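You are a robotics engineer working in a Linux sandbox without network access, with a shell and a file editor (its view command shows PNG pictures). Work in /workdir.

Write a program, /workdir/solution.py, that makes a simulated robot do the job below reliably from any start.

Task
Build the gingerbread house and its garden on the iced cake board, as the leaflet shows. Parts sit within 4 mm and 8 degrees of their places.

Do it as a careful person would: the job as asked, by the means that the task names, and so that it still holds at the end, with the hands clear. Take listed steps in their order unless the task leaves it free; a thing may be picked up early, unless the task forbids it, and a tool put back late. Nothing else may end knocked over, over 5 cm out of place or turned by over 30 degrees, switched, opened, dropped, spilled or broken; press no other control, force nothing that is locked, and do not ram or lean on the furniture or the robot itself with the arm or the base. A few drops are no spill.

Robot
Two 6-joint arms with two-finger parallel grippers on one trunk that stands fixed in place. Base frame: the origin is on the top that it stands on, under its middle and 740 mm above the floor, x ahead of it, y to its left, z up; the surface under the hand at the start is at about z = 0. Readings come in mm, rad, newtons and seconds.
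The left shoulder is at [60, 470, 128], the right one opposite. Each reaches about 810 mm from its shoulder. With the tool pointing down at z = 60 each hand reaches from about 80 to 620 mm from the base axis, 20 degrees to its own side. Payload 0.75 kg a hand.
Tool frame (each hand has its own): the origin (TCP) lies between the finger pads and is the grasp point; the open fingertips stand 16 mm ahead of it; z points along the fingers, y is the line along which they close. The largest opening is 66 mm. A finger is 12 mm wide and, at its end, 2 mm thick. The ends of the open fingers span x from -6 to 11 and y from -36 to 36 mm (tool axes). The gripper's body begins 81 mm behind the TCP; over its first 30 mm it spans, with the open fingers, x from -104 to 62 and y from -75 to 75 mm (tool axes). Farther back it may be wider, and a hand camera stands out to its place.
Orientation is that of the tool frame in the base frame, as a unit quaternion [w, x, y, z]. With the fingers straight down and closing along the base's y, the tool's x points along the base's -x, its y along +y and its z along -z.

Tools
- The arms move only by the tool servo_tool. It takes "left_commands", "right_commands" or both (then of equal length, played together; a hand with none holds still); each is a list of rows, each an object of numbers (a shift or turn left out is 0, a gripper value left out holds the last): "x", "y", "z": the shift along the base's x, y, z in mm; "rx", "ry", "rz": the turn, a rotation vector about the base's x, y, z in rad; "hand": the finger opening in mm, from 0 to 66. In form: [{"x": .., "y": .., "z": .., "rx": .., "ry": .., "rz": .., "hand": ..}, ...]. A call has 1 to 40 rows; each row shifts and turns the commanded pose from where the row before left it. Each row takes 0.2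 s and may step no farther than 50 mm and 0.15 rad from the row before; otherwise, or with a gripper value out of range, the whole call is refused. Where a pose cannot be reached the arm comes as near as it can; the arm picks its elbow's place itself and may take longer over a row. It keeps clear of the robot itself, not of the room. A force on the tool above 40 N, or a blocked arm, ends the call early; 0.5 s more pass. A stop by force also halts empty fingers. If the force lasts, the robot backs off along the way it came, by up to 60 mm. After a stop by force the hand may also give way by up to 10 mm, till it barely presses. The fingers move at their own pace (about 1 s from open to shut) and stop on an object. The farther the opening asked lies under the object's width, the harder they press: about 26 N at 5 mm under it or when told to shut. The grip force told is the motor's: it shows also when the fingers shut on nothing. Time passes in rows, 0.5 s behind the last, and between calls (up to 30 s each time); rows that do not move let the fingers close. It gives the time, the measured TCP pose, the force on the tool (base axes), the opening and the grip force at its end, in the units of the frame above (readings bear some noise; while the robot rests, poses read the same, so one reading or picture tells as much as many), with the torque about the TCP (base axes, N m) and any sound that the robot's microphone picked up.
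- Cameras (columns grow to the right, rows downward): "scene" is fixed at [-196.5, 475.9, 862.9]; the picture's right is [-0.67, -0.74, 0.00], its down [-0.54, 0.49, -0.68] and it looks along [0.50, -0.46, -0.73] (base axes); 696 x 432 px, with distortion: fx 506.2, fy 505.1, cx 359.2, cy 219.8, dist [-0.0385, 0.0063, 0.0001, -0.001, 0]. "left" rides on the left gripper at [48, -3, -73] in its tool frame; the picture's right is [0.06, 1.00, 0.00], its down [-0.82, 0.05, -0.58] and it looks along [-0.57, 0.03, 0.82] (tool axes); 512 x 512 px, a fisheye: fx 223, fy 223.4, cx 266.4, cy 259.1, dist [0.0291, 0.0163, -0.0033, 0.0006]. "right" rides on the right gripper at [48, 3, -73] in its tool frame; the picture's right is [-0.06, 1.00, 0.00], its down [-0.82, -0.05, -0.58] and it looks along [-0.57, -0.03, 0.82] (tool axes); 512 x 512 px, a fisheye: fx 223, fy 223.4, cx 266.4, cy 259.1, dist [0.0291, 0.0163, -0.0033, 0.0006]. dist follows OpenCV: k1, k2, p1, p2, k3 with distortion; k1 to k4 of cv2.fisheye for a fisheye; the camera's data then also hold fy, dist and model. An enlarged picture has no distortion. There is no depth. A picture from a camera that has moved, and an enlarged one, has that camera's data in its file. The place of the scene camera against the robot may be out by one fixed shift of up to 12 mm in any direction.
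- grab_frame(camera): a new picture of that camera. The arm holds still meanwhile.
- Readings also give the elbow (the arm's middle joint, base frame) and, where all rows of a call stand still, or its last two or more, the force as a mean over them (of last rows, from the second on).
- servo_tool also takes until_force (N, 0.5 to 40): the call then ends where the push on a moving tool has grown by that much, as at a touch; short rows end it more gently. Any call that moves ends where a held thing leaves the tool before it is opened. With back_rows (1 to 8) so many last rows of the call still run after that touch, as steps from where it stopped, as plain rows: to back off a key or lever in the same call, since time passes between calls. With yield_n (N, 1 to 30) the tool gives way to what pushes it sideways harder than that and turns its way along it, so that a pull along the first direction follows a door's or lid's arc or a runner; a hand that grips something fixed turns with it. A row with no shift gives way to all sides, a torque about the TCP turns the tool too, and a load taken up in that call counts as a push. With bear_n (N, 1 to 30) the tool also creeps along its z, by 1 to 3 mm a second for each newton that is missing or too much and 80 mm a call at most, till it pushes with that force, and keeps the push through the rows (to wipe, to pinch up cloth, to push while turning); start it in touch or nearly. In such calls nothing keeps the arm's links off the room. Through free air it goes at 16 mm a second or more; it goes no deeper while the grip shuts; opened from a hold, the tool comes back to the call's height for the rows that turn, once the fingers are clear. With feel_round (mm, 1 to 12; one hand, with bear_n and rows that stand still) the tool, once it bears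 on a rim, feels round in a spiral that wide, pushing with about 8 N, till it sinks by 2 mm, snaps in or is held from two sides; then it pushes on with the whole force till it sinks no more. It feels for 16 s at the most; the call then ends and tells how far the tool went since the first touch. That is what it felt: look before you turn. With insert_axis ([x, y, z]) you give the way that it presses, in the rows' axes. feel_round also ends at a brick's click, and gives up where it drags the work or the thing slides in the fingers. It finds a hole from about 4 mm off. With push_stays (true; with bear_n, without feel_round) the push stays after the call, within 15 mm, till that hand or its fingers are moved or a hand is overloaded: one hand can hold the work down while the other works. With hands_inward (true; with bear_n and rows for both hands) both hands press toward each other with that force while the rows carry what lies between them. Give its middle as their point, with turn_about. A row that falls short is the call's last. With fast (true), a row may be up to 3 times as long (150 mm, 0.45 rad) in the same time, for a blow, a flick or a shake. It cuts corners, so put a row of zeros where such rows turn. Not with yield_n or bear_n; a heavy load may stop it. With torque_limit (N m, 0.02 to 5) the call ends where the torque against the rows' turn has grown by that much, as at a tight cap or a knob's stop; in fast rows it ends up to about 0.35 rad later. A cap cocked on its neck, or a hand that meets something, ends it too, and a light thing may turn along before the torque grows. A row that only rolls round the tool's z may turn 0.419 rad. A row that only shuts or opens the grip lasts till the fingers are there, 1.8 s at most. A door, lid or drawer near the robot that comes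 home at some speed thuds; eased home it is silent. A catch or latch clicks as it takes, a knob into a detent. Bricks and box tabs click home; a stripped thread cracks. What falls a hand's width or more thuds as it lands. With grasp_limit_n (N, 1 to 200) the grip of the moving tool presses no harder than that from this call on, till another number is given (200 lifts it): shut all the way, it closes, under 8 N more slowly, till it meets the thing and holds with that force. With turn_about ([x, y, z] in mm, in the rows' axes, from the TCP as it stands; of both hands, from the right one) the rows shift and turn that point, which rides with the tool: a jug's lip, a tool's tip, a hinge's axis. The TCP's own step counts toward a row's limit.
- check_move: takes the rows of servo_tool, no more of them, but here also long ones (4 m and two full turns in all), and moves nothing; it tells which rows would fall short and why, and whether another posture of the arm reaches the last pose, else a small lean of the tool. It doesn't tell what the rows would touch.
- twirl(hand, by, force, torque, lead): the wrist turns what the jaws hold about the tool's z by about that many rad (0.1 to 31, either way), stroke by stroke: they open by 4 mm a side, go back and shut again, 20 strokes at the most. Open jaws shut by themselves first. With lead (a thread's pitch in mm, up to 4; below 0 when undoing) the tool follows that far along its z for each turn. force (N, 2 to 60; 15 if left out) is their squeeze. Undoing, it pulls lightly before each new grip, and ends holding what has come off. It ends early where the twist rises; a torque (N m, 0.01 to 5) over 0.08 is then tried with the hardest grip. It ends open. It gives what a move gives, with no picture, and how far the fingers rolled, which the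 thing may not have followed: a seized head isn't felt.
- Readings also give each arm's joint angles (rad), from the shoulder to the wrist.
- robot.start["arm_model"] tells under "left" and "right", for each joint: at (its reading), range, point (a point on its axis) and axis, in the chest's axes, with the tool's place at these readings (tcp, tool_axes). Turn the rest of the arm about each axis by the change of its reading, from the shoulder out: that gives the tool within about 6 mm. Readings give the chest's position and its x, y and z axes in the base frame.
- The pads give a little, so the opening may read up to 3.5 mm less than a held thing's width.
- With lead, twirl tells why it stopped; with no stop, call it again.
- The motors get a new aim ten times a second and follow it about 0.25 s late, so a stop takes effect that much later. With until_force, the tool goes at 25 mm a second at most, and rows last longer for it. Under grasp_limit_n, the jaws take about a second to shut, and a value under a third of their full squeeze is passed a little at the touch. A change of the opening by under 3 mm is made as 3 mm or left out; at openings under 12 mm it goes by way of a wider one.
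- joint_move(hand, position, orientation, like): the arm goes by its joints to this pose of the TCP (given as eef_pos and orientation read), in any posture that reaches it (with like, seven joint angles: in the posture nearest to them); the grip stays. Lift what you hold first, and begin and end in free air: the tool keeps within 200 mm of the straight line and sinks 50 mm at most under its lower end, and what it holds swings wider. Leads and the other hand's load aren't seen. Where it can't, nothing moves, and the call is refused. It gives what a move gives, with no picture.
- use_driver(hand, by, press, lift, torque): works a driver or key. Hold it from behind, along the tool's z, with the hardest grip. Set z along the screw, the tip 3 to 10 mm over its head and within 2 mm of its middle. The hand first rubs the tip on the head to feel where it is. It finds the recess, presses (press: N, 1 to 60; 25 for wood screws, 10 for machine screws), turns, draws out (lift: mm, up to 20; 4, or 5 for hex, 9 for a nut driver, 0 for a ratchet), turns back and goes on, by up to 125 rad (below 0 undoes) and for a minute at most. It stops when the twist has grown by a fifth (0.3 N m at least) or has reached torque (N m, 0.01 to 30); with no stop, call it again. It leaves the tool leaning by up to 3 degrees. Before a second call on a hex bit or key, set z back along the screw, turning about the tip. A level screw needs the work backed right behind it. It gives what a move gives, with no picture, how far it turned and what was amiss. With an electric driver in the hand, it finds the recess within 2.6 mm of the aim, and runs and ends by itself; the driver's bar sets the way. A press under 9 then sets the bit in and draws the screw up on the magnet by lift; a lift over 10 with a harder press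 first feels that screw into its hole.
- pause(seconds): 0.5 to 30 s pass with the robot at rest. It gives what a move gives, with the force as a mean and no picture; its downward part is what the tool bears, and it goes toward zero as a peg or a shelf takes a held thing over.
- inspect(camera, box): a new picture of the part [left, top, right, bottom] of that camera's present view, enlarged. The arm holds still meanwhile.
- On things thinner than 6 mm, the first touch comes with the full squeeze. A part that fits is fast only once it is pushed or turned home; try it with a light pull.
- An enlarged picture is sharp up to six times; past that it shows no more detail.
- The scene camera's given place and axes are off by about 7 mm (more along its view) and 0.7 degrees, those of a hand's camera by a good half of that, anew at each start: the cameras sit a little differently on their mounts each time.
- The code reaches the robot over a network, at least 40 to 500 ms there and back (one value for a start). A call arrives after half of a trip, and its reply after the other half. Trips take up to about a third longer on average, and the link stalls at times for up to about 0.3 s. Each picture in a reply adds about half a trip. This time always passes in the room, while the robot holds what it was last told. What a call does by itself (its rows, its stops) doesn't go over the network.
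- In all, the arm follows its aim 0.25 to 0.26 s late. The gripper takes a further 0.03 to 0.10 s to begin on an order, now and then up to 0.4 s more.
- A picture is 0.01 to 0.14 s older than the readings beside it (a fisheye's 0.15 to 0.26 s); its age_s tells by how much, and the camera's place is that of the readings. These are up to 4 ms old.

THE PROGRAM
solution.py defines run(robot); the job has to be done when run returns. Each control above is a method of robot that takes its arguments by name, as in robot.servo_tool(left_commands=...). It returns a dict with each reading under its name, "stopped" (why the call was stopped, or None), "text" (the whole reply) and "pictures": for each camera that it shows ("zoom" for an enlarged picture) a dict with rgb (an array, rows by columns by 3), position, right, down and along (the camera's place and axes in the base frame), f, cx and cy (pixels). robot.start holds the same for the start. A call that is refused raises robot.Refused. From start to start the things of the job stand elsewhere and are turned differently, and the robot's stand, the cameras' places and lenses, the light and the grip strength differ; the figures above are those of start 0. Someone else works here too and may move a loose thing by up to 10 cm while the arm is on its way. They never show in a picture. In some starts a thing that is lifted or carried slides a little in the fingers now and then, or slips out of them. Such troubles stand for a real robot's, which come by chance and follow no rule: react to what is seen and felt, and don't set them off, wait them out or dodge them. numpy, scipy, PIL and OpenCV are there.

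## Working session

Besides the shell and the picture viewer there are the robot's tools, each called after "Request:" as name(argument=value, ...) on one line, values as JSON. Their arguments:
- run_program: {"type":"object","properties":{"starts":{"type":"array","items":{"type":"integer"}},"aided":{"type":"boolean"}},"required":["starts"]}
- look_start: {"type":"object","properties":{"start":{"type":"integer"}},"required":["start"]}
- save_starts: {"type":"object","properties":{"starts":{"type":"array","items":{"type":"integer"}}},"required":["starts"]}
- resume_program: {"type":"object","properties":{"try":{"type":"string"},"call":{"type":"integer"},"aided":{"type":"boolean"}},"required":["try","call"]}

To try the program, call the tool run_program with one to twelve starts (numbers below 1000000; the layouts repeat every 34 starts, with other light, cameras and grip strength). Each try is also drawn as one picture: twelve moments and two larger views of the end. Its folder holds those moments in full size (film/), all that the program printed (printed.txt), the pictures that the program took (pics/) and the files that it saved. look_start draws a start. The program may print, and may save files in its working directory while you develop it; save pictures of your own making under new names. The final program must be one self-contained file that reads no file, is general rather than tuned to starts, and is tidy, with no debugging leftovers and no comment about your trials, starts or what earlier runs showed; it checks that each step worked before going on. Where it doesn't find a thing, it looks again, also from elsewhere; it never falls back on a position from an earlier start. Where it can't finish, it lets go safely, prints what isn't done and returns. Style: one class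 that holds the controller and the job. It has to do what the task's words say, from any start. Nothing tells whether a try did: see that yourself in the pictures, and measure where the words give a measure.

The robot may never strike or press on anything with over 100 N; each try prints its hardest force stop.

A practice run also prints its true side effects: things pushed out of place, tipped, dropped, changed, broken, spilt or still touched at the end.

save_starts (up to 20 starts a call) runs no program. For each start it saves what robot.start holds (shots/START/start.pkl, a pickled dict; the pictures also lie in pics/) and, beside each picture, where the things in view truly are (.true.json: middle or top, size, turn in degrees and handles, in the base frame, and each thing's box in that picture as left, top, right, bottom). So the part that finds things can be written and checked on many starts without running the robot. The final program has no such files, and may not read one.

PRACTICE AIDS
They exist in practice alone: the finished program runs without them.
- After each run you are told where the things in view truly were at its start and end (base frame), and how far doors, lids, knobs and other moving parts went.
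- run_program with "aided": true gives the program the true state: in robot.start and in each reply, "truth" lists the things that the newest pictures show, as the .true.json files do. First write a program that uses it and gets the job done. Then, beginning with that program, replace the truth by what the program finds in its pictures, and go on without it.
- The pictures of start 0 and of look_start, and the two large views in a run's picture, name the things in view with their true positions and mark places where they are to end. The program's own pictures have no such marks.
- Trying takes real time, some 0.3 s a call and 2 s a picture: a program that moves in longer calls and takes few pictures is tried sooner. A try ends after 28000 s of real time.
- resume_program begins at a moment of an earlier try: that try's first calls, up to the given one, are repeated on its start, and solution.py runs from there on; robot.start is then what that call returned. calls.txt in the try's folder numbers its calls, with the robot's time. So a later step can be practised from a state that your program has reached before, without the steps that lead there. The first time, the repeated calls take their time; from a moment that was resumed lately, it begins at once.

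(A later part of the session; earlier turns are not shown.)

```bash
cd /workdir && sed -n 440,874p src/job.py
```

```text
                continue
            good += 1
            if good == 1:
                hand.tint = white_in(view, self.board, self.in_sight(hand))
                self.measure([view], *hand.fingers, least=0.6)
                loosen(self.belief, hand.camera, spread(0.7, 0.2))
            if good in (2, 4):
                self.grip(hand, 20)
                self.measure([self.picture(hand, carry(hand.tool.T, block((-12, 12), (-25, 25), (-15, 20))))],
                             *hand.fingers, least=0.7)
                self.grip(hand, 66)
        self.say('CAL', hand.name, good, hand.tint, np.degrees(hand.arm.local), gap(hand.mount, hand.camera.local) * [1, 1, 1, 57, 57, 57]) #DEV
        if good < 3:
            raise RuntimeError('the %s camera does not make out the board' % hand.name)

    def take_stock(self, name=None):
        """Finds anew the parts that are not in place, from more and more places while one is missing.

        With the name of a part that has gone astray, it also looks where that last was, and asks only for that."""
        for hand in self.hands.values():
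            self.rest(hand)
        loose = [part for part in self.parts if part.goal is None]
        astray = [part.T[:2, 3] for part in loose if part.name == name and not part.found and part.T[:3, 3].any()]
        rounds = [[('left' if y > 0 else 'right', x, y) for x, y in astray] + SURVEYS[0]] + SURVEYS[1:]
        expected = [Record(sort=part.sort, T=part.T, holder=next((each.body for each in self.holders if each.parent is part), None))
                    for part in loose if part.found]
        for part in loose:
            part.found = False
        self.holders, self.hazards = [holder for holder in self.holders if holder.parent is None], [ROOM, UNSEEN]
        views = []
        self.searches += 1
        for count, surveys in enumerate(rounds, 1):
            for side, x, y in surveys:
                views += self.survey(self.hands[side], np.array([x, y, 30.0]))
                self.rest(self.hands[side])
            if count < min(self.searches, 2):
                continue
            known = [thing for thing in [self.board] + self.parts if thing.found]
            guessed = find_parts(views, [part.sort for part in loose], known, expected, self.kinds.get(name))
            self.dump_survey(views, guessed) #DEV
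            if not missing([part.sort for part in loose if name in (None, part.name)], [each for each in guessed if each.sure]):
                break
        for guess in guessed:
            part = next(part for part in loose if part.sort is guess.sort and not part.found)
            sunk = min(self.around(part, guess.T)[:, 2].min(), 0)
            self.set_down(part, raised(guess.T, -sunk), spread(2, 2, 2, 2, 2, 120 / part.body.half[0]))
            part.rise = LIFT
            self.say('FOUND', part.name, part.T[:3, 3].round(), 'yaw %.0f up %.2f score %.2f gain %d' % (heading(part.T), part.T[2, 2], guess.gain / guess.size, guess.gain)) #DEV
            if guess.holder:
                self.holders.append(add_node(self.belief, part, np.eye(4), body=guess.holder))
        self.hazards = [ROOM]

    # ------------------------------------------------------------ handling a part

    def around(self, part, T=None):
        return carry(part.T if T is None else T, part.body.corners)

    def reach_for(self, hand, part, grasp):
        """Closes a hand on a part, standing or in the other hand, with two looks at it on the way in."""
        self.grip(hand, grasp.opening)
        first = stand_off(part.T @ grasp.T, hand.width, [part])
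        self.travel(hand, self.joints(hand.name, backed(part.T @ grasp.T, first)))
        hand.close_in = True
        if part.parent is None:
            loosen(self.belief, part, spread(2.5, 2.5, 1.5, 0.7, 0.7, 1.5))
        for back in (first - 23, 0):
            if not self.spot([hand], part):
                part.found = False
                raise RuntimeError('the %s is not where it was' % part.name)
            if back:
                self.check_way_round([hand], part)
            target = backed(part.T @ grasp.T, back)
            shift_mm, turn_rad = np.linalg.norm(gap(backed(hand.tool.T, -23 if back else 23 - first), target).reshape(2, 3), axis=1)
            if shift_mm > 25 or turn_rad > 0.35:
                raise RuntimeError('the %s lies otherwise than it seemed' % part.name)
            if not self.approach(hand, target, PINCH, hand.tool.T[:3, 2], 1.5 if back else 0.7):
                if back or np.linalg.norm(carry(target - hand.tool.T, PINCH)) > 3.5:
                    part.found = False
                    raise RuntimeError('the fingers do not get round the %s' % part.name)
                self.relax(hand)
        slip = gap(part.T @ grasp.T, hand.tool.T) #DEV
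        self.grip(hand, 0)
        self.say('grasped', hand.width, grasp.width, slip[:3].round(2), np.degrees(slip[3:]).round(2)) #DEV
        if not least_width(grasp) < hand.width < grasp.width + 2.5:
            part.found = False
            raise RuntimeError('the fingers did not shut on the %s' % part.name)
        for holder in self.holders:
            if holder.parent is part:
                holder.parent, holder.local = None, holder.T
        miss = gap(np.eye(4), inverse(part.T @ grasp.T) @ hand.tool.T) * [1, 0, 1, 0, 1, 0]
        part.parent, part.local, part.goal = hand.tool, inverse(grasp.T @ nudged(np.eye(4), miss)), None
        hand.load, hand.grasp, part.doubts = part, grasp, 0
        self.doubt_grip(hand, spread(0.7, 0.4, 0.7, 1.5, 1.5, 1), keep=0)

    def doubt_grip(self, hand, sigma, keep=1.0):
        loosen(self.belief, hand.load, sigma, keep=keep, pivot=carry(inverse(hand.load.local), PINCH))
        settle(self.belief)

    def check_grip(self, hands):
        """Finds out with the hands' cameras how the part lies in the first of them, even if it has slid."""
        part, before = hands[0].load, hands[0].load.local
        self.doubt_grip(hands[0], spread(1.5, 0.3, 1.5, 1, 3, 1))
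        if not self.spot(hands, part):
            part.doubts += 1
            raise RuntimeError('the %s is not to be made out in the hand' % part.name)
        self.check_way_round(hands, part)
        if np.linalg.norm(gap(before, part.local)[3:]) > 0.25:
            raise RuntimeError('the %s has swung round in the hand' % part.name)

    def let_go(self, hand):
        """Opens the fingers, as far as there is room, and draws the hand back."""
        self.relax(hand)
        part, hand.load, hand.close_in = hand.load, None, True
        if part:
            part.body = part.sort.body
        if hand.shut:
            least, things = min(max(hand.width + 6, 12), 66), self.standing(part)
            width = next((width for width in np.arange(hand.grasp.opening if part else min(hand.width + 15, 66), least, -2)
                          if clearance(hand_at(hand.tool.T, width), things, 1.5) >= 1.5), least)
            self.grip(hand, width)
            if hand.width < width - 2.5:
                self.grip(hand, max(hand.width - 3, least))
        self.slide(hand, backed(hand.tool.T, stand_off(hand.tool.T, hand.width, [each for each in self.parts if each.found])), 6)
        hand.close_in = False

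    def put_down(self, hand):
        """Lowers what a hand holds onto the freest spot of the table that it reaches, and lets go."""
        part, things = hand.load, self.standing() + [ROOM]
        size = np.linalg.norm(carry(part.local, part.body.corners), axis=1).max()
        spots = block(range(120, 440, 20), range(-440, 441, 20), [35])
        room = np.min([distances(thing.body, carry(inverse(thing.T), spots + [0, 0, 100 * (thing is ROOM)]), 120)
                       for thing in things], axis=0)
        self.rest(self.other(hand))
        for spot in spots[np.argsort(-room)]:
            high, low = (pose(*spot[:2], z) @ DOWN for z in (size + 15, 17))
            postures = self.joints(hand.name, np.array([high, low]))
            way = leeway(postures).min() > 5 and self.way_to(hand, postures[0])
            if way:
                self.follow(hand, way)
                self.push(hand, low, PINCH, -UP)
                self.set_down(part, part.T, spread(5, 5))
                self.let_go(hand)
                part.found = False
                return
        raise RuntimeError('there is no room to put the %s down' % part.name)

    def lift(self, hand):
        """Draws the part in a hand straight out of where it stands."""
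        top, way = raised(hand.tool.T, 1, hand.load.rise), unit(hand.load.rise)
        if not self.push(hand, top, PINCH, way, 6):
            self.slide(hand, raised(top, 5, way), 3)
        hand.close_in = False

    def hand_over(self, giver, where, grasp):
        taker, part = self.other(giver), giver.load
        self.rest(taker)
        self.travel(giver, self.joints(giver.name, where @ inverse(part.local)))
        self.check_grip([giver])
        self.reach_for(taker, part, grasp)
        taker.close_in = False
        self.let_go(giver)

    def seat_of(self, part, goal):
        """A part's place on the board, moved along with the parts that it joins, as they truly stand."""
        points, moved = [], []
        for other in self.neighbours(part, goal):
            local = carry(inverse(goal) @ other.goal, other.body.dots)
            near = other.body.dots[distances(part.body, local, 4) < 4]
            points, moved = points + list(carry(other.goal, near)), moved + list(carry(other.local, near))
        if not points:
            return self.board.T @ goal
        (a, at), (b, to) = ((p - p.mean(0), p.mean(0)) for p in (np.array(points) * [1, 1, 0], np.array(moved) * [1, 1, 0]))
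        yaw = np.degrees(np.arctan2(np.cross(a, b)[:, 2].sum(), (a * b).sum()))
        return self.board.T @ pose(*to, yaw) @ pose(*-at) @ goal

    def neighbours(self, part, goal):
        return [other for other in self.parts if other is not part and other.goal is not None
                and clearance([placed(part.body, goal)], [placed(other.body, other.goal)], 3) < 2]

    def doubted_supports(self, part, goal):
        """The parts that a part joins, that nothing else holds in place, and that were not seen at the last look."""
        return [other for other in self.neighbours(part, goal) if other.doubts and not self.neighbours(other, other.goal)]

    def doubt_neighbours(self, part, goal):
        """Allows that the parts which a part joins have been pushed aside or have sprung back; one alone leans easily."""
        others = self.neighbours(part, goal)
        for other in others:
            loosen(self.belief, other, spread(0.4, 0.4, 0.2, *[2.0 if len(others) == 1 else 0.7] * 2, 0.6))

    def look_at_work(self, hands, part, goal):
        """Measures the board, the parts that a part joins and the part itself; tells whether the part is seen."""
        views = self.close_views(hands, part, [self.around(part, self.board.T @ goal)])
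        fits = [self.measure([view], self.board) for view in views]
        for other in self.neighbours(part, goal):
            fits.append(self.measure(views, other))
            other.doubts = int(not fits[-1])
        if not any(fits):
            loosen(self.belief, self.board, spread(4, 4, 0, 0, 0, 1))
            if not self.measure([self.picture(hand) for hand in hands], self.board):
                self.board.doubted = True
                raise RuntimeError('the board is not where it was')
            views = None
        return self.spot(hands, part, views)

    def examine(self, part, place):
        """Looks at a part on the board with both hands, from two sides; tells whether it sits in its place."""
        marks, lookers = carry(part.T, part.body.dots[::len(part.body.dots) // 30]), []
        first, second = sorted(self.hands.values(), key=lambda hand: SIDE[hand.name] * part.T[1, 3])
        self.rest(second)
        for hand in (first, second):
            lookers += [hand] * self.watch(hand, marks, *lookers, but=part)
        loosen(self.belief, part, spread(1.5, 3))
        part.found = bool(lookers) and self.look_at_work(lookers, part, matching(part.sort, part.local, place))
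        self.say('EXAMINED', part.name, len(lookers), part.found, 'miss %.2f mm %.2f deg' % misfit(part.sort, part.local, place)) #DEV
        return part.found and sits(part, place)

    def fit(self, hand, step, goal, short):
        """Leads the part in the hand into its place, to short mm before it, and lets go."""
        part, helper, up = hand.load, self.other(hand), self.board.T[:3, :3] @ step.up
        sideways = np.array([np.cross(self.board.T[:3, 1], up), self.board.T[:3, 1]])

        def tool_for(height, offset=(0, 0)):
            return raised(self.seat_of(part, goal), 1, height * up + offset @ sideways) @ inverse(part.local)

        def left_to_go():
            return self.around(part) - self.around(part, self.seat_of(part, goal))

        def height():
            return left_to_go().mean(0) @ up

        self.rest(helper)
        self.travel(hand, self.joints(hand.name, tool_for(step.depth + 18)))
        stroke = [body for T in (tool_for(0), backed(tool_for(0), STAND_OFF)) for body in hand_at(T, 30)]
        foot = part.body.dots[np.argsort(carry(goal, part.body.dots)[:, 2])[:len(part.body.dots) // 2:12]]
        marks = carry(raised(self.board.T @ goal, step.depth + 3, up), foot)
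        lookers = [hand] + [helper] * (self.watch(helper, marks, hand, stroke))
        loosen(self.belief, self.board, spread(0.5, 0.5, 0, 0, 0, 0.15))
        self.check_grip(lookers)
        self.look_at_work(lookers, part, goal)
        level, part.rise, hand.close_in = step.depth + 2, (step.depth + 8) * up, True
        attempt = -1 #DEV
        for offset in PECKS:
            attempt += 1 #DEV
            point = part.local[:3, 3]
            self.approach(hand, tool_for(level + 7), point, -up, 1.5)
            self.doubt_grip(hand, spread(0.3, 0.4))
            self.look_at_work(lookers, part, goal)
            if self.doubted_supports(part, goal):
                raise RuntimeError('what the %s joins is not to be seen in its place' % part.name)
            self.say('ROOM', part.name, clearance(hand_at(tool_for(short), hand.width), self.standing(), 8, -9)) #DEV
            if clearance(hand_at(tool_for(short), hand.width), self.standing(), 1) < 0.8:
                raise RuntimeError('there is no room for the fingers as they hold the %s' % part.name)
            if self.approach(hand, tool_for(level, offset), point, -up, 0.45):
                self.push(hand, tool_for(short or -2, offset), point, -up)
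            self.doubt_grip(hand, spread(0.7, 0.3, 0.7, 1, 3, 1))
            self.doubt_neighbours(part, goal)
            self.relax(hand)
            self.look_at_work(lookers, part, goal)
            self.say('DOWN', attempt, True, 'height %.1f top %.1f' % (height(), left_to_go()[:, 2].max())) #DEV
            if height() < short + 2.5 and left_to_go()[:, 2].max() < short + 3.5:
                break
            level = min(height(), step.depth) + 2 if left_to_go()[:, 2].max() < height() + 2 else step.depth + 2
            self.push(hand, tool_for(max(level + 10, height() + 12)), point, up, 6)
            self.doubt_grip(hand, spread(0.4, 0.2, 0.4, 0.7, 1, 0.4))
            self.doubt_neighbours(part, goal)
        else:
            raise RuntimeError('the %s does not go in' % part.name)
        reparent(self.belief, part, self.board)
        part.local = nudged(part.local, np.r_[0, 0, goal[2, 3] - part.local[2, 3], 0, 0, 0])
        loosen(self.belief, part, spread(0.7, 0.7, 1 + short / 2, 1.5, 1.5, 1.5))
        self.doubt_neighbours(part, goal)
        self.let_go(hand)
        part.found = self.look_at_work(lookers, part, goal)
        self.say('PLACED', part.name, 'attempt', attempt, part.found, 'miss %.2f mm %.2f deg' % misfit(part.sort, part.local, goal)) #DEV
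        if not part.found or not sits(part, goal):
            raise RuntimeError('the %s does not sit in its place' % part.name)
        part.goal = goal

    # ------------------------------------------------------------ the job

    def route_for(self, part, step):
        """The legs by which a part gets to its place on the board; the last tells which way round and how deep."""
        shorts, up = (0, 4, 8) if part.name == 'pointed tree' else (0,), self.board.T[:3, :3] @ step.up
        ends = [(step.place @ twin, short) for twin in part.sort.twins for short in shorts]
        goals = [(raised(self.board.T @ goal, short, up), (step.depth + 10 - short) * up, short / 4) for goal, short in ends]
        hand = self.holder_of(part)
        held = hand and (hand.name, changed(hand.grasp, T=inverse(part.local), cost=0.0, fits=True))
        route = plan_route(part.sort, (part.T, part.rise), goals, self.hazards + self.standing(part), self.joints,
                           held, self.shunned)
        if route:
            route[-1].goal, route[-1].short = next(end for end, (T, _, _) in zip(ends, goals) if T is route[-1].end)
        return route

    def in_place(self, part, step):
        """Whether a part that is not in a hand sits in a step's place already; it may also have got lost near there."""
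        local = inverse(self.board.T) @ part.T
        if self.holder_of(part) or misfit(part.sort, local, step.place)[0] > (9 if part.found else step.depth + 30):
            return False
        if not part.found:
            self.set_down(part, self.board.T @ matching(part.sort, local, step.place), spread(1, 1))
        self.holders = [holder for holder in self.holders if holder.parent is not part]
        reparent(self.belief, part, self.board)
        part.rise = (step.depth + 8) * self.board.T[:3, :3] @ step.up
        if self.examine(part, step.place):
            part.goal = matching(part.sort, part.local, step.place)
        elif not part.found:
            self.lose(part)
        return part.goal is not None

    def put(self, step):
        """Takes a part to its place on the board, by way of the other hand where that is needed.

        If a part that it joins has come out of its place, it only notes that."""
        free = [part for part in self.parts if part.name == step.name and part.goal is None]
        for hand in self.hands.values():
            if hand.load and hand.load.name != step.name:
                self.put_down(hand)
        for other in self.doubted_supports(free[0], step.place):
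            if not self.examine(other, other.goal):
                other.goal = None
                return
        if any(self.in_place(part, step) for part in free):
            return
        if not any(part.parent for part in free) and not all(part.found for part in free):
            self.take_stock(step.name)
            if any(part.found and self.in_place(part, step) for part in free):
                return
        routes = [(self.route_for(part, step), part) for part in [part for part in free if part.parent] or free if part.found]
        routes = [(route, part) for route, part in routes if route]
        if not routes:
            for part in free:
                part.found, part.doubts = False, 2
            raise RuntimeError('no %s is found within reach' % step.name)
        route, part = min(routes, key=lambda each: each[0][0].cost)
        self.say('ROUTE', part.name, [(leg.hand, (leg.grasp.T @ np.r_[PINCH, 1])[:3].round(), leg.grasp.T[:3, 2].round(2)) for leg in route], route[0].cost) #DEV
        self.shunned += [leg.grasp.T for leg in route]
        hand = self.hands[route[0].hand]
        if hand.load is None:
            self.rest(self.other(hand))
            self.reach_for(hand, part, route[0].grasp)
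            self.lift(hand)
        for leg, later in zip(route, route[1:]):
            self.hand_over(self.hands[leg.hand], leg.end, later.grasp)
        self.fit(self.hands[route[-1].hand], step, route[-1].goal, route[-1].short)

    def recover(self):
        """After a mishap: draws the hands out of the work, and finds out what they still hold."""
        for hand in self.hands.values():
            if hand.load and (hand.load.parent is not hand.tool or has_slipped(hand)):
                hand.close_in |= hand.load.parent is not hand.tool
                hand.load.body, hand.load = hand.load.sort.body, None
        for part in self.parts:
            if self.holder_of(part):
                part.found = True
            elif part.parent and not (part.parent is self.board and part.found):
                self.lose(part)
        for hand in sorted(self.hands.values(), key=lambda hand: hand.load is not None):
            if hand.close_in and hand.load:
                hand.close_in = False
                self.relax(hand)
                self.lift(hand)
            elif hand.close_in:
                self.let_go(hand)
            if hand.load and hand.load.doubts > 1:
                self.put_down(hand)
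        if self.board.doubted:
            self.locate_board()
            self.board.doubted = False

    def attempt(self, what, action, *arguments):
        """Carries out an action, recovering from mishaps a few times; tells whether it was done."""
        self.shunned, self.searches = [], 0
        for tries in range(ATTEMPTS):
            try:
                if tries:
                    self.recover()
                action(*arguments)
                return True
            except Exception as trouble:
                print('%s: %s' % (what, trouble))
                self.say('TROUBLE', what, trouble) #DEV
                self.trace() #DEV
        return False

    def get_ready(self):
        self.locate_board()
        for hand in self.hands.values():
            self.calibrate(hand)
        self.take_stock()

    def part_at(self, step):
        return next((part for part in self.parts if part.name == step.name and part.goal is not None
                     and misfit(part.sort, part.goal, step.place)[0] < 1), None)

    def look_over(self):
        """Looks at the work from all round; parts that bear no others and no longer sit count as not in place."""
        steps = [step for step in LEAFLET if step.name not in BEARING and self.part_at(step)]
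        parts, seen = [self.part_at(step) for step in steps], np.zeros(len(steps))
        for part in parts:
            loosen(self.belief, part, spread(1.5, 4))
        for x, y in ((150, -190), (-150, -190), (-190, 110), (190, 110)):
            eyes = [carry(self.board.T, (share * x, share * y, 240)) for share in (1, 0.7, 0.4)]
            hand = self.hands['left' if eyes[0][1] > 0 else 'right']
            self.rest(self.other(hand))
            if any(self.point_camera(hand, eye, carry(self.board.T, (x / 4, y / 4, 50)), (8, -4)) for eye in eyes):
                view = self.picture(hand)
                seen += [self.measure([view], thing) for thing in [self.board] + parts][1:]
        for step, part, fit in zip(steps, parts, seen):
            self.say('OVER', part.name, 'fit %.2f' % fit, 'miss %.2f mm %.2f deg' % misfit(part.sort, part.local, step.place)) #DEV
        for step, part, fit in zip(steps, parts, seen):
            if not (fit > 0.9 and sits(part, step.place) or self.examine(part, step.place)):
                part.goal = None

    def clear_hands(self):
        """Puts down what is still held, and takes both hands away from the work."""
        self.recover()
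        for hand in self.hands.values():
            if hand.load:
                self.put_down(hand)
            self.rest(hand)

    def do_steps(self):
        """Carries out, in their order, the steps of the leaflet that are still to do."""
        for _ in range(len(LEAFLET) + ATTEMPTS):
            step = next((step for step in LEAFLET if not self.part_at(step)), None)
            if step is None or not self.attempt(step.name, self.put, step):
                break
        return step is None

    def build(self):
        if self.attempt('getting ready', self.get_ready) and self.do_steps() and self.attempt('looking over', self.look_over):
            self.do_steps()
        self.attempt('clearing the hands', self.clear_hands)
        undone = [step.name for step in LEAFLET if not self.part_at(step)]
        print('Not in place: %s.' % ', '.join(undone) if undone else 'The house and its garden are built.')
```

```bash
cd /workdir && cat src/vision.py src/arm.py src/world.py
```

```text
from geo import *

# ---------------------------------------------------------------- pictures

BLUE, WHITE, GINGER, COCOA, GREEN, RED, YELLOW, STRIPED, BLACK, WOOD, OTHER = range(11)


def as_view(picture, tint=(1.0, 1.0, 1.0)):
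    """A picture with its camera's lens and its pose as it was read, with the colour cast taken out."""
    axes = np.stack([picture['right'], picture['down'], picture['along']], 1)
    u, _, v = np.linalg.svd(axes)
    model = picture.get('model', 'pinhole')
    return Record(raw=np.asarray(picture['rgb']), rgb=np.asarray(picture['rgb'], np.float32) / np.float32(tint),
                  read=frame(picture['position'], u @ v), model=model, f=float(picture['f']),
                  fy=float(picture.get('fy', picture['f'])), cx=picture['cx'] - 0.5, cy=picture['cy'] - 0.5,
                  dist=np.array(picture.get('dist', [0.0] * 5), float), masks={})


def white_of(pixels):
    """The colour cast and brightness of a camera, from pixels of which the bright grey ones show white things."""
    pixels = np.asarray(pixels, float).reshape(-1, 3)
    pale = pixels[(pixels.min(1) > 90) & (pixels.max(1) < 1.3 * pixels.min(1))]
    unclipped = pale[pale.max(1) < 252]
    if len(unclipped) < 20:
        return np.ones(3)
    cast_of_light = np.median(unclipped / unclipped[:, 1:2], axis=0)
    return cast_of_light * np.percentile(pale[:, 1], 70) / 215


def ramp(values, low, high):
    return np.clip((values - low) / (high - low), 0, 1)


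def likeness(view, colour):
    """How much each pixel looks like one of the kit's colours, from 0 to 1."""
    if colour not in view.masks:
        r, g, b = np.moveaxis(cv2.GaussianBlur(view.rgb, (0, 0), 0.8) + 6, -1, 0)
        warm, deep, top = np.log(r / g), np.log(g / b), np.maximum(r, g)
        view.masks[colour] = {
            BLUE: lambda: ramp(-warm - deep, 0.09, 0.22) * ramp(b, 35, 50),
            WHITE: lambda: ramp(np.abs(warm + deep), 0.36, 0.2) * ramp(np.abs(warm), 0.2, 0.1) * ramp(g, 70, 100),
            GINGER: lambda: ramp(warm, 0.33, 0.48) * ramp(deep, 0.05, 0.2),
            COCOA: lambda: ramp(warm, 0.14, 0.28) * ramp(top, 150, 115) * ramp(warm - deep, -0.08, 0.06),
            GREEN: lambda: ramp(-warm, 0.03, 0.2) * ramp(deep, 0.1, 0.25),
            RED: lambda: ramp(warm - 1.5 * deep.clip(0), 0.18, 0.42) * ramp(r, 30, 45),
            YELLOW: lambda: ramp(deep - warm, 0.33, 0.6) * ramp(np.abs(warm - 0.25), 0.25, 0.15),
            STRIPED: lambda: ramp(deep, 0.24, 0.12) * ramp(top, 50, 70),
            BLACK: lambda: ramp(top, 85, 60) * ramp(np.abs(warm), 0.22, 0.14) * ramp(np.abs(deep), 0.3, 0.2),
            WOOD: lambda: ramp(deep, 0.12, 0.24) * ramp(warm, -0.05, 0.03) * ramp(warm, 0.45, 0.33),
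        }[colour]().astype(np.float32)
    return view.masks[colour]


def first_met(things, origin, rays):
    """Depth, colour and thing's number of what each ray meets first."""
    depth, colour, which = np.full(len(rays), np.inf), np.full(len(rays), OTHER), np.full(len(rays), -1)
    for k, thing in enumerate(things):
        d, piece = cast(thing.body, thing.T, origin, rays)
        nearer = d < depth
        depth[nearer], colour[nearer], which[nearer] = d[nearer], thing.body.colours[piece[nearer]], k
    return depth, colour, which


def white_in(view, thing, things):
    """The camera's white, from the pixels that show a thing's white pieces."""
    pixels = block(np.arange(40, 470, 4), np.arange(40, 470, 4), [0])[:, :2]
    _, colour, which = first_met(things, view.T[:3, 3], unproject(view, pixels) @ view.T[:3, :3].T)
    own = (colour == WHITE) & np.array([each is thing for each in things])[which]
    return white_of(view.raw[pixels[own, 1].astype(int), pixels[own, 0].astype(int)])


def outline(view, thing, things, spacing=4.0, margin=2.5):
    """Points on the visible outline of a thing, with their outward directions and the colours on both sides."""
    eye = view.T[:3, 3]
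    points, out, piece = rim(thing.body, thing.T, eye, spacing / view.f)
    world = carry(thing.T, points)
    local = carry(inverse(view.T), world)
    pixels = project(view, local)
    reach = np.linalg.norm(local, axis=1)
    height, width = view.rgb.shape[:2]
    keep = (local[:, 2] > 0.4 * reach) & (pixels > 3).all(1) & (pixels < [width - 4, height - 4]).all(1)
    points, out, piece, world, reach = points[keep], out[keep], piece[keep], world[keep], reach[keep]
    aside = out @ thing.T[:3, :3].T * (reach / view.f)[:, None]
    rays = unit(np.vstack([world, world - margin * aside, world + 0.3 * aside, world + margin * aside]) - eye)
    depth, colour, which = (a.reshape(4, -1) for a in first_met(things, eye, rays))
    own = thing.body.colours[piece]
    keep = (depth[0] > reach - 0.6) & (colour[1] == own) & (colour[2] == colour[3])
    keep &= depth[2:].min(0) > reach * (1 - 3 * margin / view.f) - 2
    keep &= (colour[2] != own) | (depth[2] > reach + 6)
    flip = (own == OTHER) & (colour[2] == RED) & (depth[2] < reach + 6)
    keep &= (own != OTHER) | flip
    return Record(view=view, thing=thing, points=points[keep], out=np.where(flip[:, None], -out, out)[keep],
                  inside=np.where(flip, RED, own)[keep], outside=np.where(flip, OTHER, colour[2])[keep])


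def in_picture(line):
    """Pixels and outward normals of an outline's points."""
    view = line.view
    T = inverse(view.T) @ line.thing.T
    local = carry(T, line.points)
    pixels = project(view, local)
    along = project(view, local + 0.1 * unit(np.cross(local, line.out @ T[:3, :3].T))) - pixels
    normals = unit(along[:, ::-1] * [1, -1])
    outward = project(view, local + 0.1 * line.out @ T[:3, :3].T) - pixels
    return pixels, normals * np.sign((normals * outward).sum(1))[:, None]


def find_edges(line, reach):
    """Looks along each outline point's normal, up to reach pixels, for the edge of its colour."""
    view, half = line.view, 3
    pixels, normals = in_picture(line)
    count = len(pixels)
    steps = np.arange(-reach - 2 * half, reach + 2 * half + 1)
    path = pixels[:, None] + steps[:, None] * normals[:, None]
    across = 1.2 * (normals[:, ::-1] * [1, -1])[:, None]
    rgb = sum(sample(view.rgb, path + k * across) for k in (-1, 0, 1)) / 3
    like = np.zeros(path.shape[:2], np.float32)
    for colour in np.unique(line.inside):
        like[line.inside == colour] = sample(likeness(view, colour), path[line.inside == colour])
    dark = sample(likeness(view, BLACK), path)

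    def sides(values):
        inner = sum(values[:, half - k:values.shape[1] - half - k] for k in range(1, half + 1)) / half
        return inner, sum(values[:, half + k:values.shape[1] - half + k] for k in range(1, half + 1)) / half

    inner, outer = sides(like)
    mix = rgb - 0.6 * rgb.mean(-1, keepdims=True)
    before, after = sides(mix)
    contrast = np.linalg.norm(before - after, axis=-1)
    step = np.minimum(inner, outer) * ramp(contrast, 2, 14)
    score = np.where((line.inside == line.outside)[:, None], step, inner - outer)
    score = np.where(((line.inside == WHITE) & (line.outside == OTHER))[:, None], np.maximum(score, 0.7 * step), score)
    score = np.nan_to_num(score * np.where((line.outside == BLACK)[:, None], 1, 1 - sides(dark)[1]))[:, half:-half]
    offsets = steps[2 * half:-2 * half]
    best = np.argmax(score * np.exp(-0.5 * (offsets / (reach + 1.0)) ** 2), axis=1)
    rows = np.arange(count)
    way = unit((before - after)[rows, best + half])
    slope = np.nan_to_num(-np.gradient((mix * way[:, None]).sum(-1), axis=1)).clip(0)
    slope = cv2.GaussianBlur(slope, (5, 1), 0.9) if count else slope
    near = best[:, None] + 2 * half + np.arange(-2, 3)
    peak = near[rows, np.argmax(slope[rows[:, None], near], axis=1)]
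    left, middle, right = (slope[rows, peak + k] for k in (-1, 0, 1))
    bend = 2 * middle - left - right
    line.found = (score[rows, best] > 0.35) & (middle >= left) & (middle >= right) & (bend > 1e-3)
    line.offsets = steps[peak] + 0.5 * (right - left) / np.maximum(bend, 1e-3)
    line.targets, line.normals = pixels + line.offsets[:, None] * normals, normals
    return line


def pixel_rates(view, world):
    """How the pixels of points move as the points move along the outer axes."""
    local = carry(inverse(view.T), world)
    return np.stack([project(view, local + 0.05 * axis) - project(view, local - 0.05 * axis)
                     for axis in view.T[:3, :3]], -1) / 0.1


def stencil(view, thing, things, widths=(2, 5, 9), limit=400):
    """Points just within and just around a thing's outline, with the colour that they have or lack."""
    line = outline(view, thing, things, spacing=3.0)
    keep = line.inside != line.outside
    eye, world = view.T[:3, 3], carry(thing.T, line.points[keep])
    aside = line.out[keep] @ thing.T[:3, :3].T * np.linalg.norm(world - eye, axis=1)[:, None] / view.f
    steps = np.r_[widths, np.negative(widths)]
    points = (world + steps[:, None, None] * aside).reshape(-1, 3)
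    colours, within = np.tile(line.inside[keep], len(steps)), np.repeat(steps < 0, len(world))
    met = first_met(things, eye, unit(points - eye))[1]
    chosen = np.nonzero((met == colours) == within)[0]
    chosen = np.random.default_rng(0).permutation(chosen)[:limit]
    within = within[chosen]
    weights = np.where(within, 1 / max(within.sum(), 8), -1 / max((~within).sum(), 8))
    return Record(view=view, points=points[chosen], colours=colours[chosen], weights=weights)


def agreement(marks, moved=None):
    """How well a stencil fits its picture, up to 1; moved holds its points for many poses."""
    pixels = project(marks.view, carry(inverse(marks.view.T), marks.points if moved is None else moved))
    total = np.zeros(pixels.shape[:-2])
    for colour in np.unique(marks.colours):
        own = marks.colours == colour
        total += np.nan_to_num(sample(likeness(marks.view, colour), pixels[..., own, :])) @ marks.weights[own]
    return total


def lead(view, thing, T, things):
    """Of the pixels that tell a thing at T from one where it is believed: how many more speak for T, and their count."""
    pixels = block(np.arange(4, 508, 3), np.arange(4, 508, 3), [0])[:, :2]
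    rays, eye = unproject(view, pixels) @ view.T[:3, :3].T, view.T[:3, 3]
    here, there = (np.isfinite(cast(thing.body, each, eye, rays)[0]) for each in (thing.T, T))
    pixels, rays = pixels[here | there].astype(int), rays[here | there]
    here, there = (first_met([each] + [other for other in things if other is not thing], eye, rays)[1]
                   for each in (thing, placed(thing.body, T)))
    colour = thing.body.colours[0]
    tells = (here == colour) != (there == colour)
    votes = np.where(there == colour, 1, -1) * (2 * likeness(view, colour)[pixels[:, 1], pixels[:, 0]] - 1)
    return votes[tells].sum(), tells.sum()
from geo import *

# ---------------------------------------------------------------- the arms

SIDE = {'left': -1, 'right': 1}
UPPER_ARM, FOREARM, HAND = (59.55, 300.0), 300.0, 200.0
TOOL_AXES = np.array([[0.0, 0, 1], [0, 1, 0], [-1, 0, 0]])
DOWN = pose(pitch=180)
JOINT_LOW, JOINT_HIGH = np.array([[-30, -50, 30, -150, 12, -170], [110, 66, 150, 150, 121, 170]])
JOINT_STOPS = np.radians([[-173, -102, 4, -173, -103, -173], [173, 68, 176, 173, 124, 173]])


def links(hand, q):
    """The frames of the six joints and of the tool at the joint angles q."""
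    s, (waist, shoulder, elbow, twist, wrist, roll) = SIDE[hand], q
    steps = [((60, -470 * s, 128), (0, 0, s * waist)), ((0, 0, 0), (0, shoulder, 0)),
             ((UPPER_ARM[0], 0, UPPER_ARM[1]), (0, elbow - np.pi / 2, 0)), ((FOREARM, 0, 0), (s * twist, 0, 0)),
             ((0, 0, 0), (0, wrist, 0)), ((0, 0, 0), (s * roll, 0, 0))]
    frames = [np.eye(4)]
    for shift, vector in steps:
        frames.append(frames[-1] @ frame(shift, turn(vector)))
    return frames[1:] + [frames[-1] @ frame((HAND, 0, 0), TOOL_AXES)]


def forward(hand, q):
    return links(hand, q)[-1]


def jacobian(hand, q):
    """How the tool shifts and turns with each joint."""
    frames, s = links(hand, q), SIDE[hand]
    axes = np.array([sign * T[:3, k] for T, k, sign in zip(frames, (2, 1, 1, 0, 1, 0), (s, 1, 1, s, 1, s))])
    return np.c_[np.cross(axes, frames[-1][:3, 3] - np.array([T[:3, 3] for T in frames[:6]])), axes].T


def backward(hand, T):
    """The joint angles, elbow up, that give the tool's poses T; beyond its reach the arm is stretched out."""
    s, upper = SIDE[hand], np.hypot(*UPPER_ARM)
    x, y, z = np.moveaxis(T[..., :3, 3] - HAND * T[..., :3, 2] - [60, -470 * s, 128], -1, 0)
    span, lean = np.sqrt(x * x + y * y + z * z), np.arctan2(*UPPER_ARM)
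    at_shoulder = np.arccos(np.clip((upper ** 2 + span ** 2 - FOREARM ** 2) / (2 * upper * span), -1, 1))
    bend = np.arccos(np.clip((span ** 2 - upper ** 2 - FOREARM ** 2) / (2 * upper * FOREARM), -1, 1))
    waist, shoulder, elbow = np.arctan2(y, x), np.arctan2(np.hypot(x, y), z) - at_shoulder - lean, bend + lean
    forearm = Rotation.from_euler('ZY', np.stack([waist, shoulder + elbow - np.pi / 2], -1).reshape(-1, 2))
    M = forearm.inv().as_matrix().reshape(T.shape[:-2] + (3, 3)) @ T[..., :3, :3] @ TOOL_AXES.T
    return np.stack([s * waist, shoulder, elbow, s * np.arctan2(M[..., 1, 0], -M[..., 2, 0]),
                     np.arccos(np.clip(M[..., 0, 0], -1, 1)), s * np.arctan2(M[..., 0, 1], M[..., 0, 2])], -1)


def leeway(q):
    """How many degrees postures keep from the joints' limits, from the robot's pole and from the wall beside the table."""
    waist, shoulder, elbow, degrees = q[..., 0], q[..., 1], q[..., 2], np.degrees(q)
    wall = 90 + (300 * np.sin(shoulder) - 25) * np.sin(waist) - 40 * np.abs(np.cos(waist))
    reach = UPPER_ARM[0] * np.cos(shoulder) + UPPER_ARM[1] * np.sin(shoulder) + FOREARM * np.sin(shoulder + elbow)
    pole = np.maximum(92 - degrees[..., 0], (385 - reach) / 5)
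    return np.minimum(np.minimum(degrees - JOINT_LOW, JOINT_HIGH - degrees).min(-1), np.minimum(wall / 4, pole))


def loads(hand, q):
    """About how hard gravity turns each joint, in N m."""
    frames, s = links(hand, q), SIDE[hand]
    masses = np.array([0.8, 0.4, 0.45, 0.12, 0.65])
    centres = np.array([carry(frames[k], p) for k, p in (
        (1, (20, 0, 210)), (2, (100, 0, 0)), (3, (250, 0, 0)), (4, (45, 0, 10)), (6, (-15, 0, -100)))])
    axes = [sign * T[:3, k] for T, k, sign in zip(frames, (2, 1, 1, 0, 1, 0), (s, 1, 1, s, 1, s))]
    return np.array([axes[j] @ np.cross(masses[max(j - 1, 0):] @ (centres[max(j - 1, 0):] - frames[j][:3, 3]),
                                        (0, 0, -9.81e-3)) for j in range(6)])


def error_shares(hand, q):
    """How the joints' true angles differ from their readings: by fixed offsets, and by giving under load."""
    return np.c_[np.eye(6), np.diag(loads(hand, q) - [0, 7, 5, 0, 0, 0])[:, 1:5]]
from vision import *
from arm import *

# ---------------------------------------------------------------- what the robot believes
# Arms, cameras and things form a tree of frames. One Kalman filter holds the errors of all of them.


def add_node(belief, parent, local, sigma=None, **more):
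    """A new frame at local on its parent; with sigma, its pose is among the unknowns."""
    item = Record(parent=parent, local=local, slot=None, **more)
    if sigma is not None:
        item.slot = slice(len(belief.P), len(belief.P) + len(sigma))
        belief.P = block_diag(belief.P, np.diag(sigma ** 2))
    belief.nodes.append(item)
    settle(belief)
    return item


def about(rates, lever):
    """Shifts and turns of a rigid body, taken at a point that lies lever away."""
    return np.vstack([rates[:3] + np.cross(rates[3:].T, lever).T, rates[3:]])


def settle(belief):
    """Works out each frame's pose T, and the rates at which it moves with the unknowns."""
    def depth(item):
        return 0 if item.parent is None else 1 + depth(item.parent)

    for item in sorted(belief.nodes, key=depth):
        item.rates = np.zeros((6, len(belief.P)))
        if hasattr(item, 'q'):
            shares = error_shares(item.hand, item.q)
            q = item.q + shares @ item.local
            item.T, item.rates[:, item.slot] = forward(item.hand, q), jacobian(item.hand, q) @ shares
            continue
        base = np.eye(4) if item.parent is None else item.parent.T
        item.T = base @ item.local
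        if item.parent is not None:
            item.rates = about(item.parent.rates, item.T[:3, 3] - base[:3, 3])
        if item.slot is not None:
            item.rates[:3, item.slot][:, :3] = item.rates[3:, item.slot][:, 3:] = base[:3, :3]
    for view in belief.views:
        view.T = view.camera.T


def shift(belief, step):
    for item in belief.nodes:
        if item.slot is not None:
            item.local = item.local + step[item.slot] if hasattr(item, 'q') else nudged(item.local, step[item.slot])
    settle(belief)


def remember(belief):
    return belief.P.copy(), [item.local for item in belief.nodes]


def recall(belief, memory):
    belief.P = memory[0].copy()
    for item, local in zip(belief.nodes, memory[1]):
        item.local = local
    settle(belief)


def loosen(belief, item, sigma, axes=np.eye(3), keep=1.0, pivot=(0, 0, 0)):
    """Adds doubt about a frame's pose along the given axes of its parent, with turns about pivot on the frame."""
    belief.P[item.slot] *= keep
    belief.P[:, item.slot] *= keep
    root = about(np.kron(np.eye(2), axes) * sigma, -item.local[:3, :3] @ pivot)
    belief.P[item.slot, item.slot] += root @ root.T


def reparent(belief, item, parent):
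    """Hangs a frame on another parent, where it is; the doubt about it goes along."""
    base = np.eye(4) if parent is None else parent.T
    own = item.rates - (0 if parent is None else about(parent.rates, item.T[:3, 3] - base[:3, 3]))
    change = np.eye(len(belief.P))
    change[item.slot] = np.kron(np.eye(2), base[:3, :3].T) @ own
    belief.P = change @ belief.P @ change.T
    item.parent, item.local = parent, inverse(base) @ item.T
    loosen(belief, item, spread(0.05, 0.05))
    settle(belief)


def relative_rates(view, thing, point):
    """How a thing moves against a camera with the unknowns, as a shift of point and a turn about it."""
    return about(thing.rates, point - thing.T[:3, 3]) - about(view.camera.rates, point - view.T[:3, 3])


def search(belief, pairs, tries=1200):
    """The likely change of the unknowns at which the outlines fit best, and that fit.

    Each of the pairs holds a view, a thing, and all the things that may hide it there."""
    stencils = [(stencil(*pair, limit=max(120, 400 // len(pairs))), pair[1]) for pair in pairs]
    stencils = [(marks, thing, marks.points.mean(0)) for marks, thing in stencils if len(marks.points) > 12]
    if not stencils:
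        return np.zeros(len(belief.P)), 0.0
    rates = [relative_rates(marks.view, thing, centre) for marks, thing, centre in stencils]
    motion = 0
    for (marks, _, centre), rate in zip(stencils, rates):
        moves = pixel_rates(marks.view, marks.points)
        J = np.concatenate([moves, np.cross((marks.points - centre)[:, None], moves)], -1).reshape(-1, 6)
        motion = motion + rate.T @ (J.T @ J) @ rate / len(marks.points) / len(stencils)
    root = np.linalg.cholesky(belief.P + 1e-12 * np.eye(len(belief.P)))
    sizes, ways = np.linalg.eigh(root.T @ motion @ root)
    sizes, ways = sizes[-6:].clip(0), root @ ways[:, -6:]
    rng = np.random.default_rng(1)
    pool = np.vstack([np.zeros(6), rng.normal(size=(int(np.clip(sizes.sum() * 6, 100, tries)), 6)) * 1.2])
    for pixels in (6.0, 4.0, 2.5, 1.5, 1.0, 0.7):
        fit = 0
        for (marks, _, centre), rate in zip(stencils, rates):
            steps = pool @ (rate @ ways).T
            turns = Rotation.from_rotvec(steps[:, 3:]).as_matrix().transpose(0, 2, 1)
            fit = fit + agreement(marks, (marks.points - centre) @ turns + (centre + steps[:, :3])[:, None])
        order = np.argsort(0.003 * (pool ** 2).sum(1) - fit / len(stencils))
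        best, quality = pool[order[0]], fit[order[0]] / len(stencils)
        elite = pool[order[:int(6 * pixels) + 4]]
        scatter = 0.7 * rng.normal(size=(200, 6)) / np.sqrt(2 + sizes / pixels ** 2)
        pool = np.vstack([elite, elite[rng.integers(len(elite), size=200)] + scatter])
    return ways @ best, float(quality)


def misses(line):
    """For the edges found on an outline: how they move as the thing shifts and turns, how far off they lie, and their noise."""
    view, normals = line.view, line.normals[line.found]
    points = carry(line.thing.T, line.points[line.found])
    local = carry(inverse(view.T), points)
    pull = np.einsum('nk,nkj->nj', normals, pixel_rates(view, points))
    return (np.c_[pull, np.cross(points - line.thing.T[:3, 3], pull)],
            ((line.targets[line.found] - project(view, local)) * normals).sum(1),
            0.6 ** 2 + (0.25 * view.f / np.linalg.norm(local, axis=1)) ** 2)


def evidence(belief, lines, scale, power):
    """The normal equations of the edges found, with those that lie far off weighed down."""
    H, g = np.zeros_like(belief.P), np.zeros(len(belief.P))
    for line in lines:
        if line.found.any():
            J, miss, noise = misses(line)
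            weight = 1 / (1 + miss ** 2 / (scale ** 2 + noise / 3)) ** power / (noise + scale ** 2)
            rate = relative_rates(line.view, line.thing, line.thing.T[:3, 3])
            H += rate.T @ (J.T @ (J * weight[:, None])) @ rate
            g += rate.T @ (J.T @ (weight * miss))
    return H, g


def widening(line, axis, sigma):
    """By what share a thing looks wider along an axis of its own than its outline, if it may also lie a little otherwise."""
    if line.found.sum() < 20:
        return 0.0
    J, miss, noise = misses(line)
    J = np.c_[J * spread(1, 1), sigma * (J[:, :3] @ line.thing.T[:3, :3] @ axis) * (line.points[line.found] @ axis)]
    step = np.zeros(7)
    for scale in (9, 4, 2, 1, 0, 0):
        weight = 1 / (noise + scale + 2 * (miss - J @ step) ** 2)
        step = np.linalg.solve(J.T @ (J * weight[:, None]) + np.eye(7), J.T @ (weight * miss))
    return sigma * step[6]


def refine(belief, pairs, moved):
    """Fits the unknowns, which have been moved from their prior, to the pairs' edges; gives the outlines."""
    for reach, scale, power in ((6, 2.5, 1), (4, 1.5, 1), (3, 0.8, 2), (2, 0.5, 2)):
        lines = [find_edges(outline(*pair), reach) for pair in pairs]
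        for _ in range(3):
            H, g = evidence(belief, lines, scale, power)
            after = np.linalg.solve(np.eye(len(g)) + belief.P @ H, belief.P)
            step = after @ (g + H @ moved) - moved
            shift(belief, step)
            moved = moved + step
    belief.P = (after + after.T) / 2
    return lines


def pinned(view, **more):
    """A picture that is taken to lie just where it now is believed to."""
    return changed(view, camera=Record(rates=np.zeros((6, 6))), **more)


def on_trial(body, T, sigma):
    """A belief of its own about one thing, to try a pose or a shape in pinned pictures; gives both."""
    trial = Record(P=np.zeros((0, 0)), nodes=[], views=[])
    return trial, add_node(trial, None, T, sigma, body=body)
```

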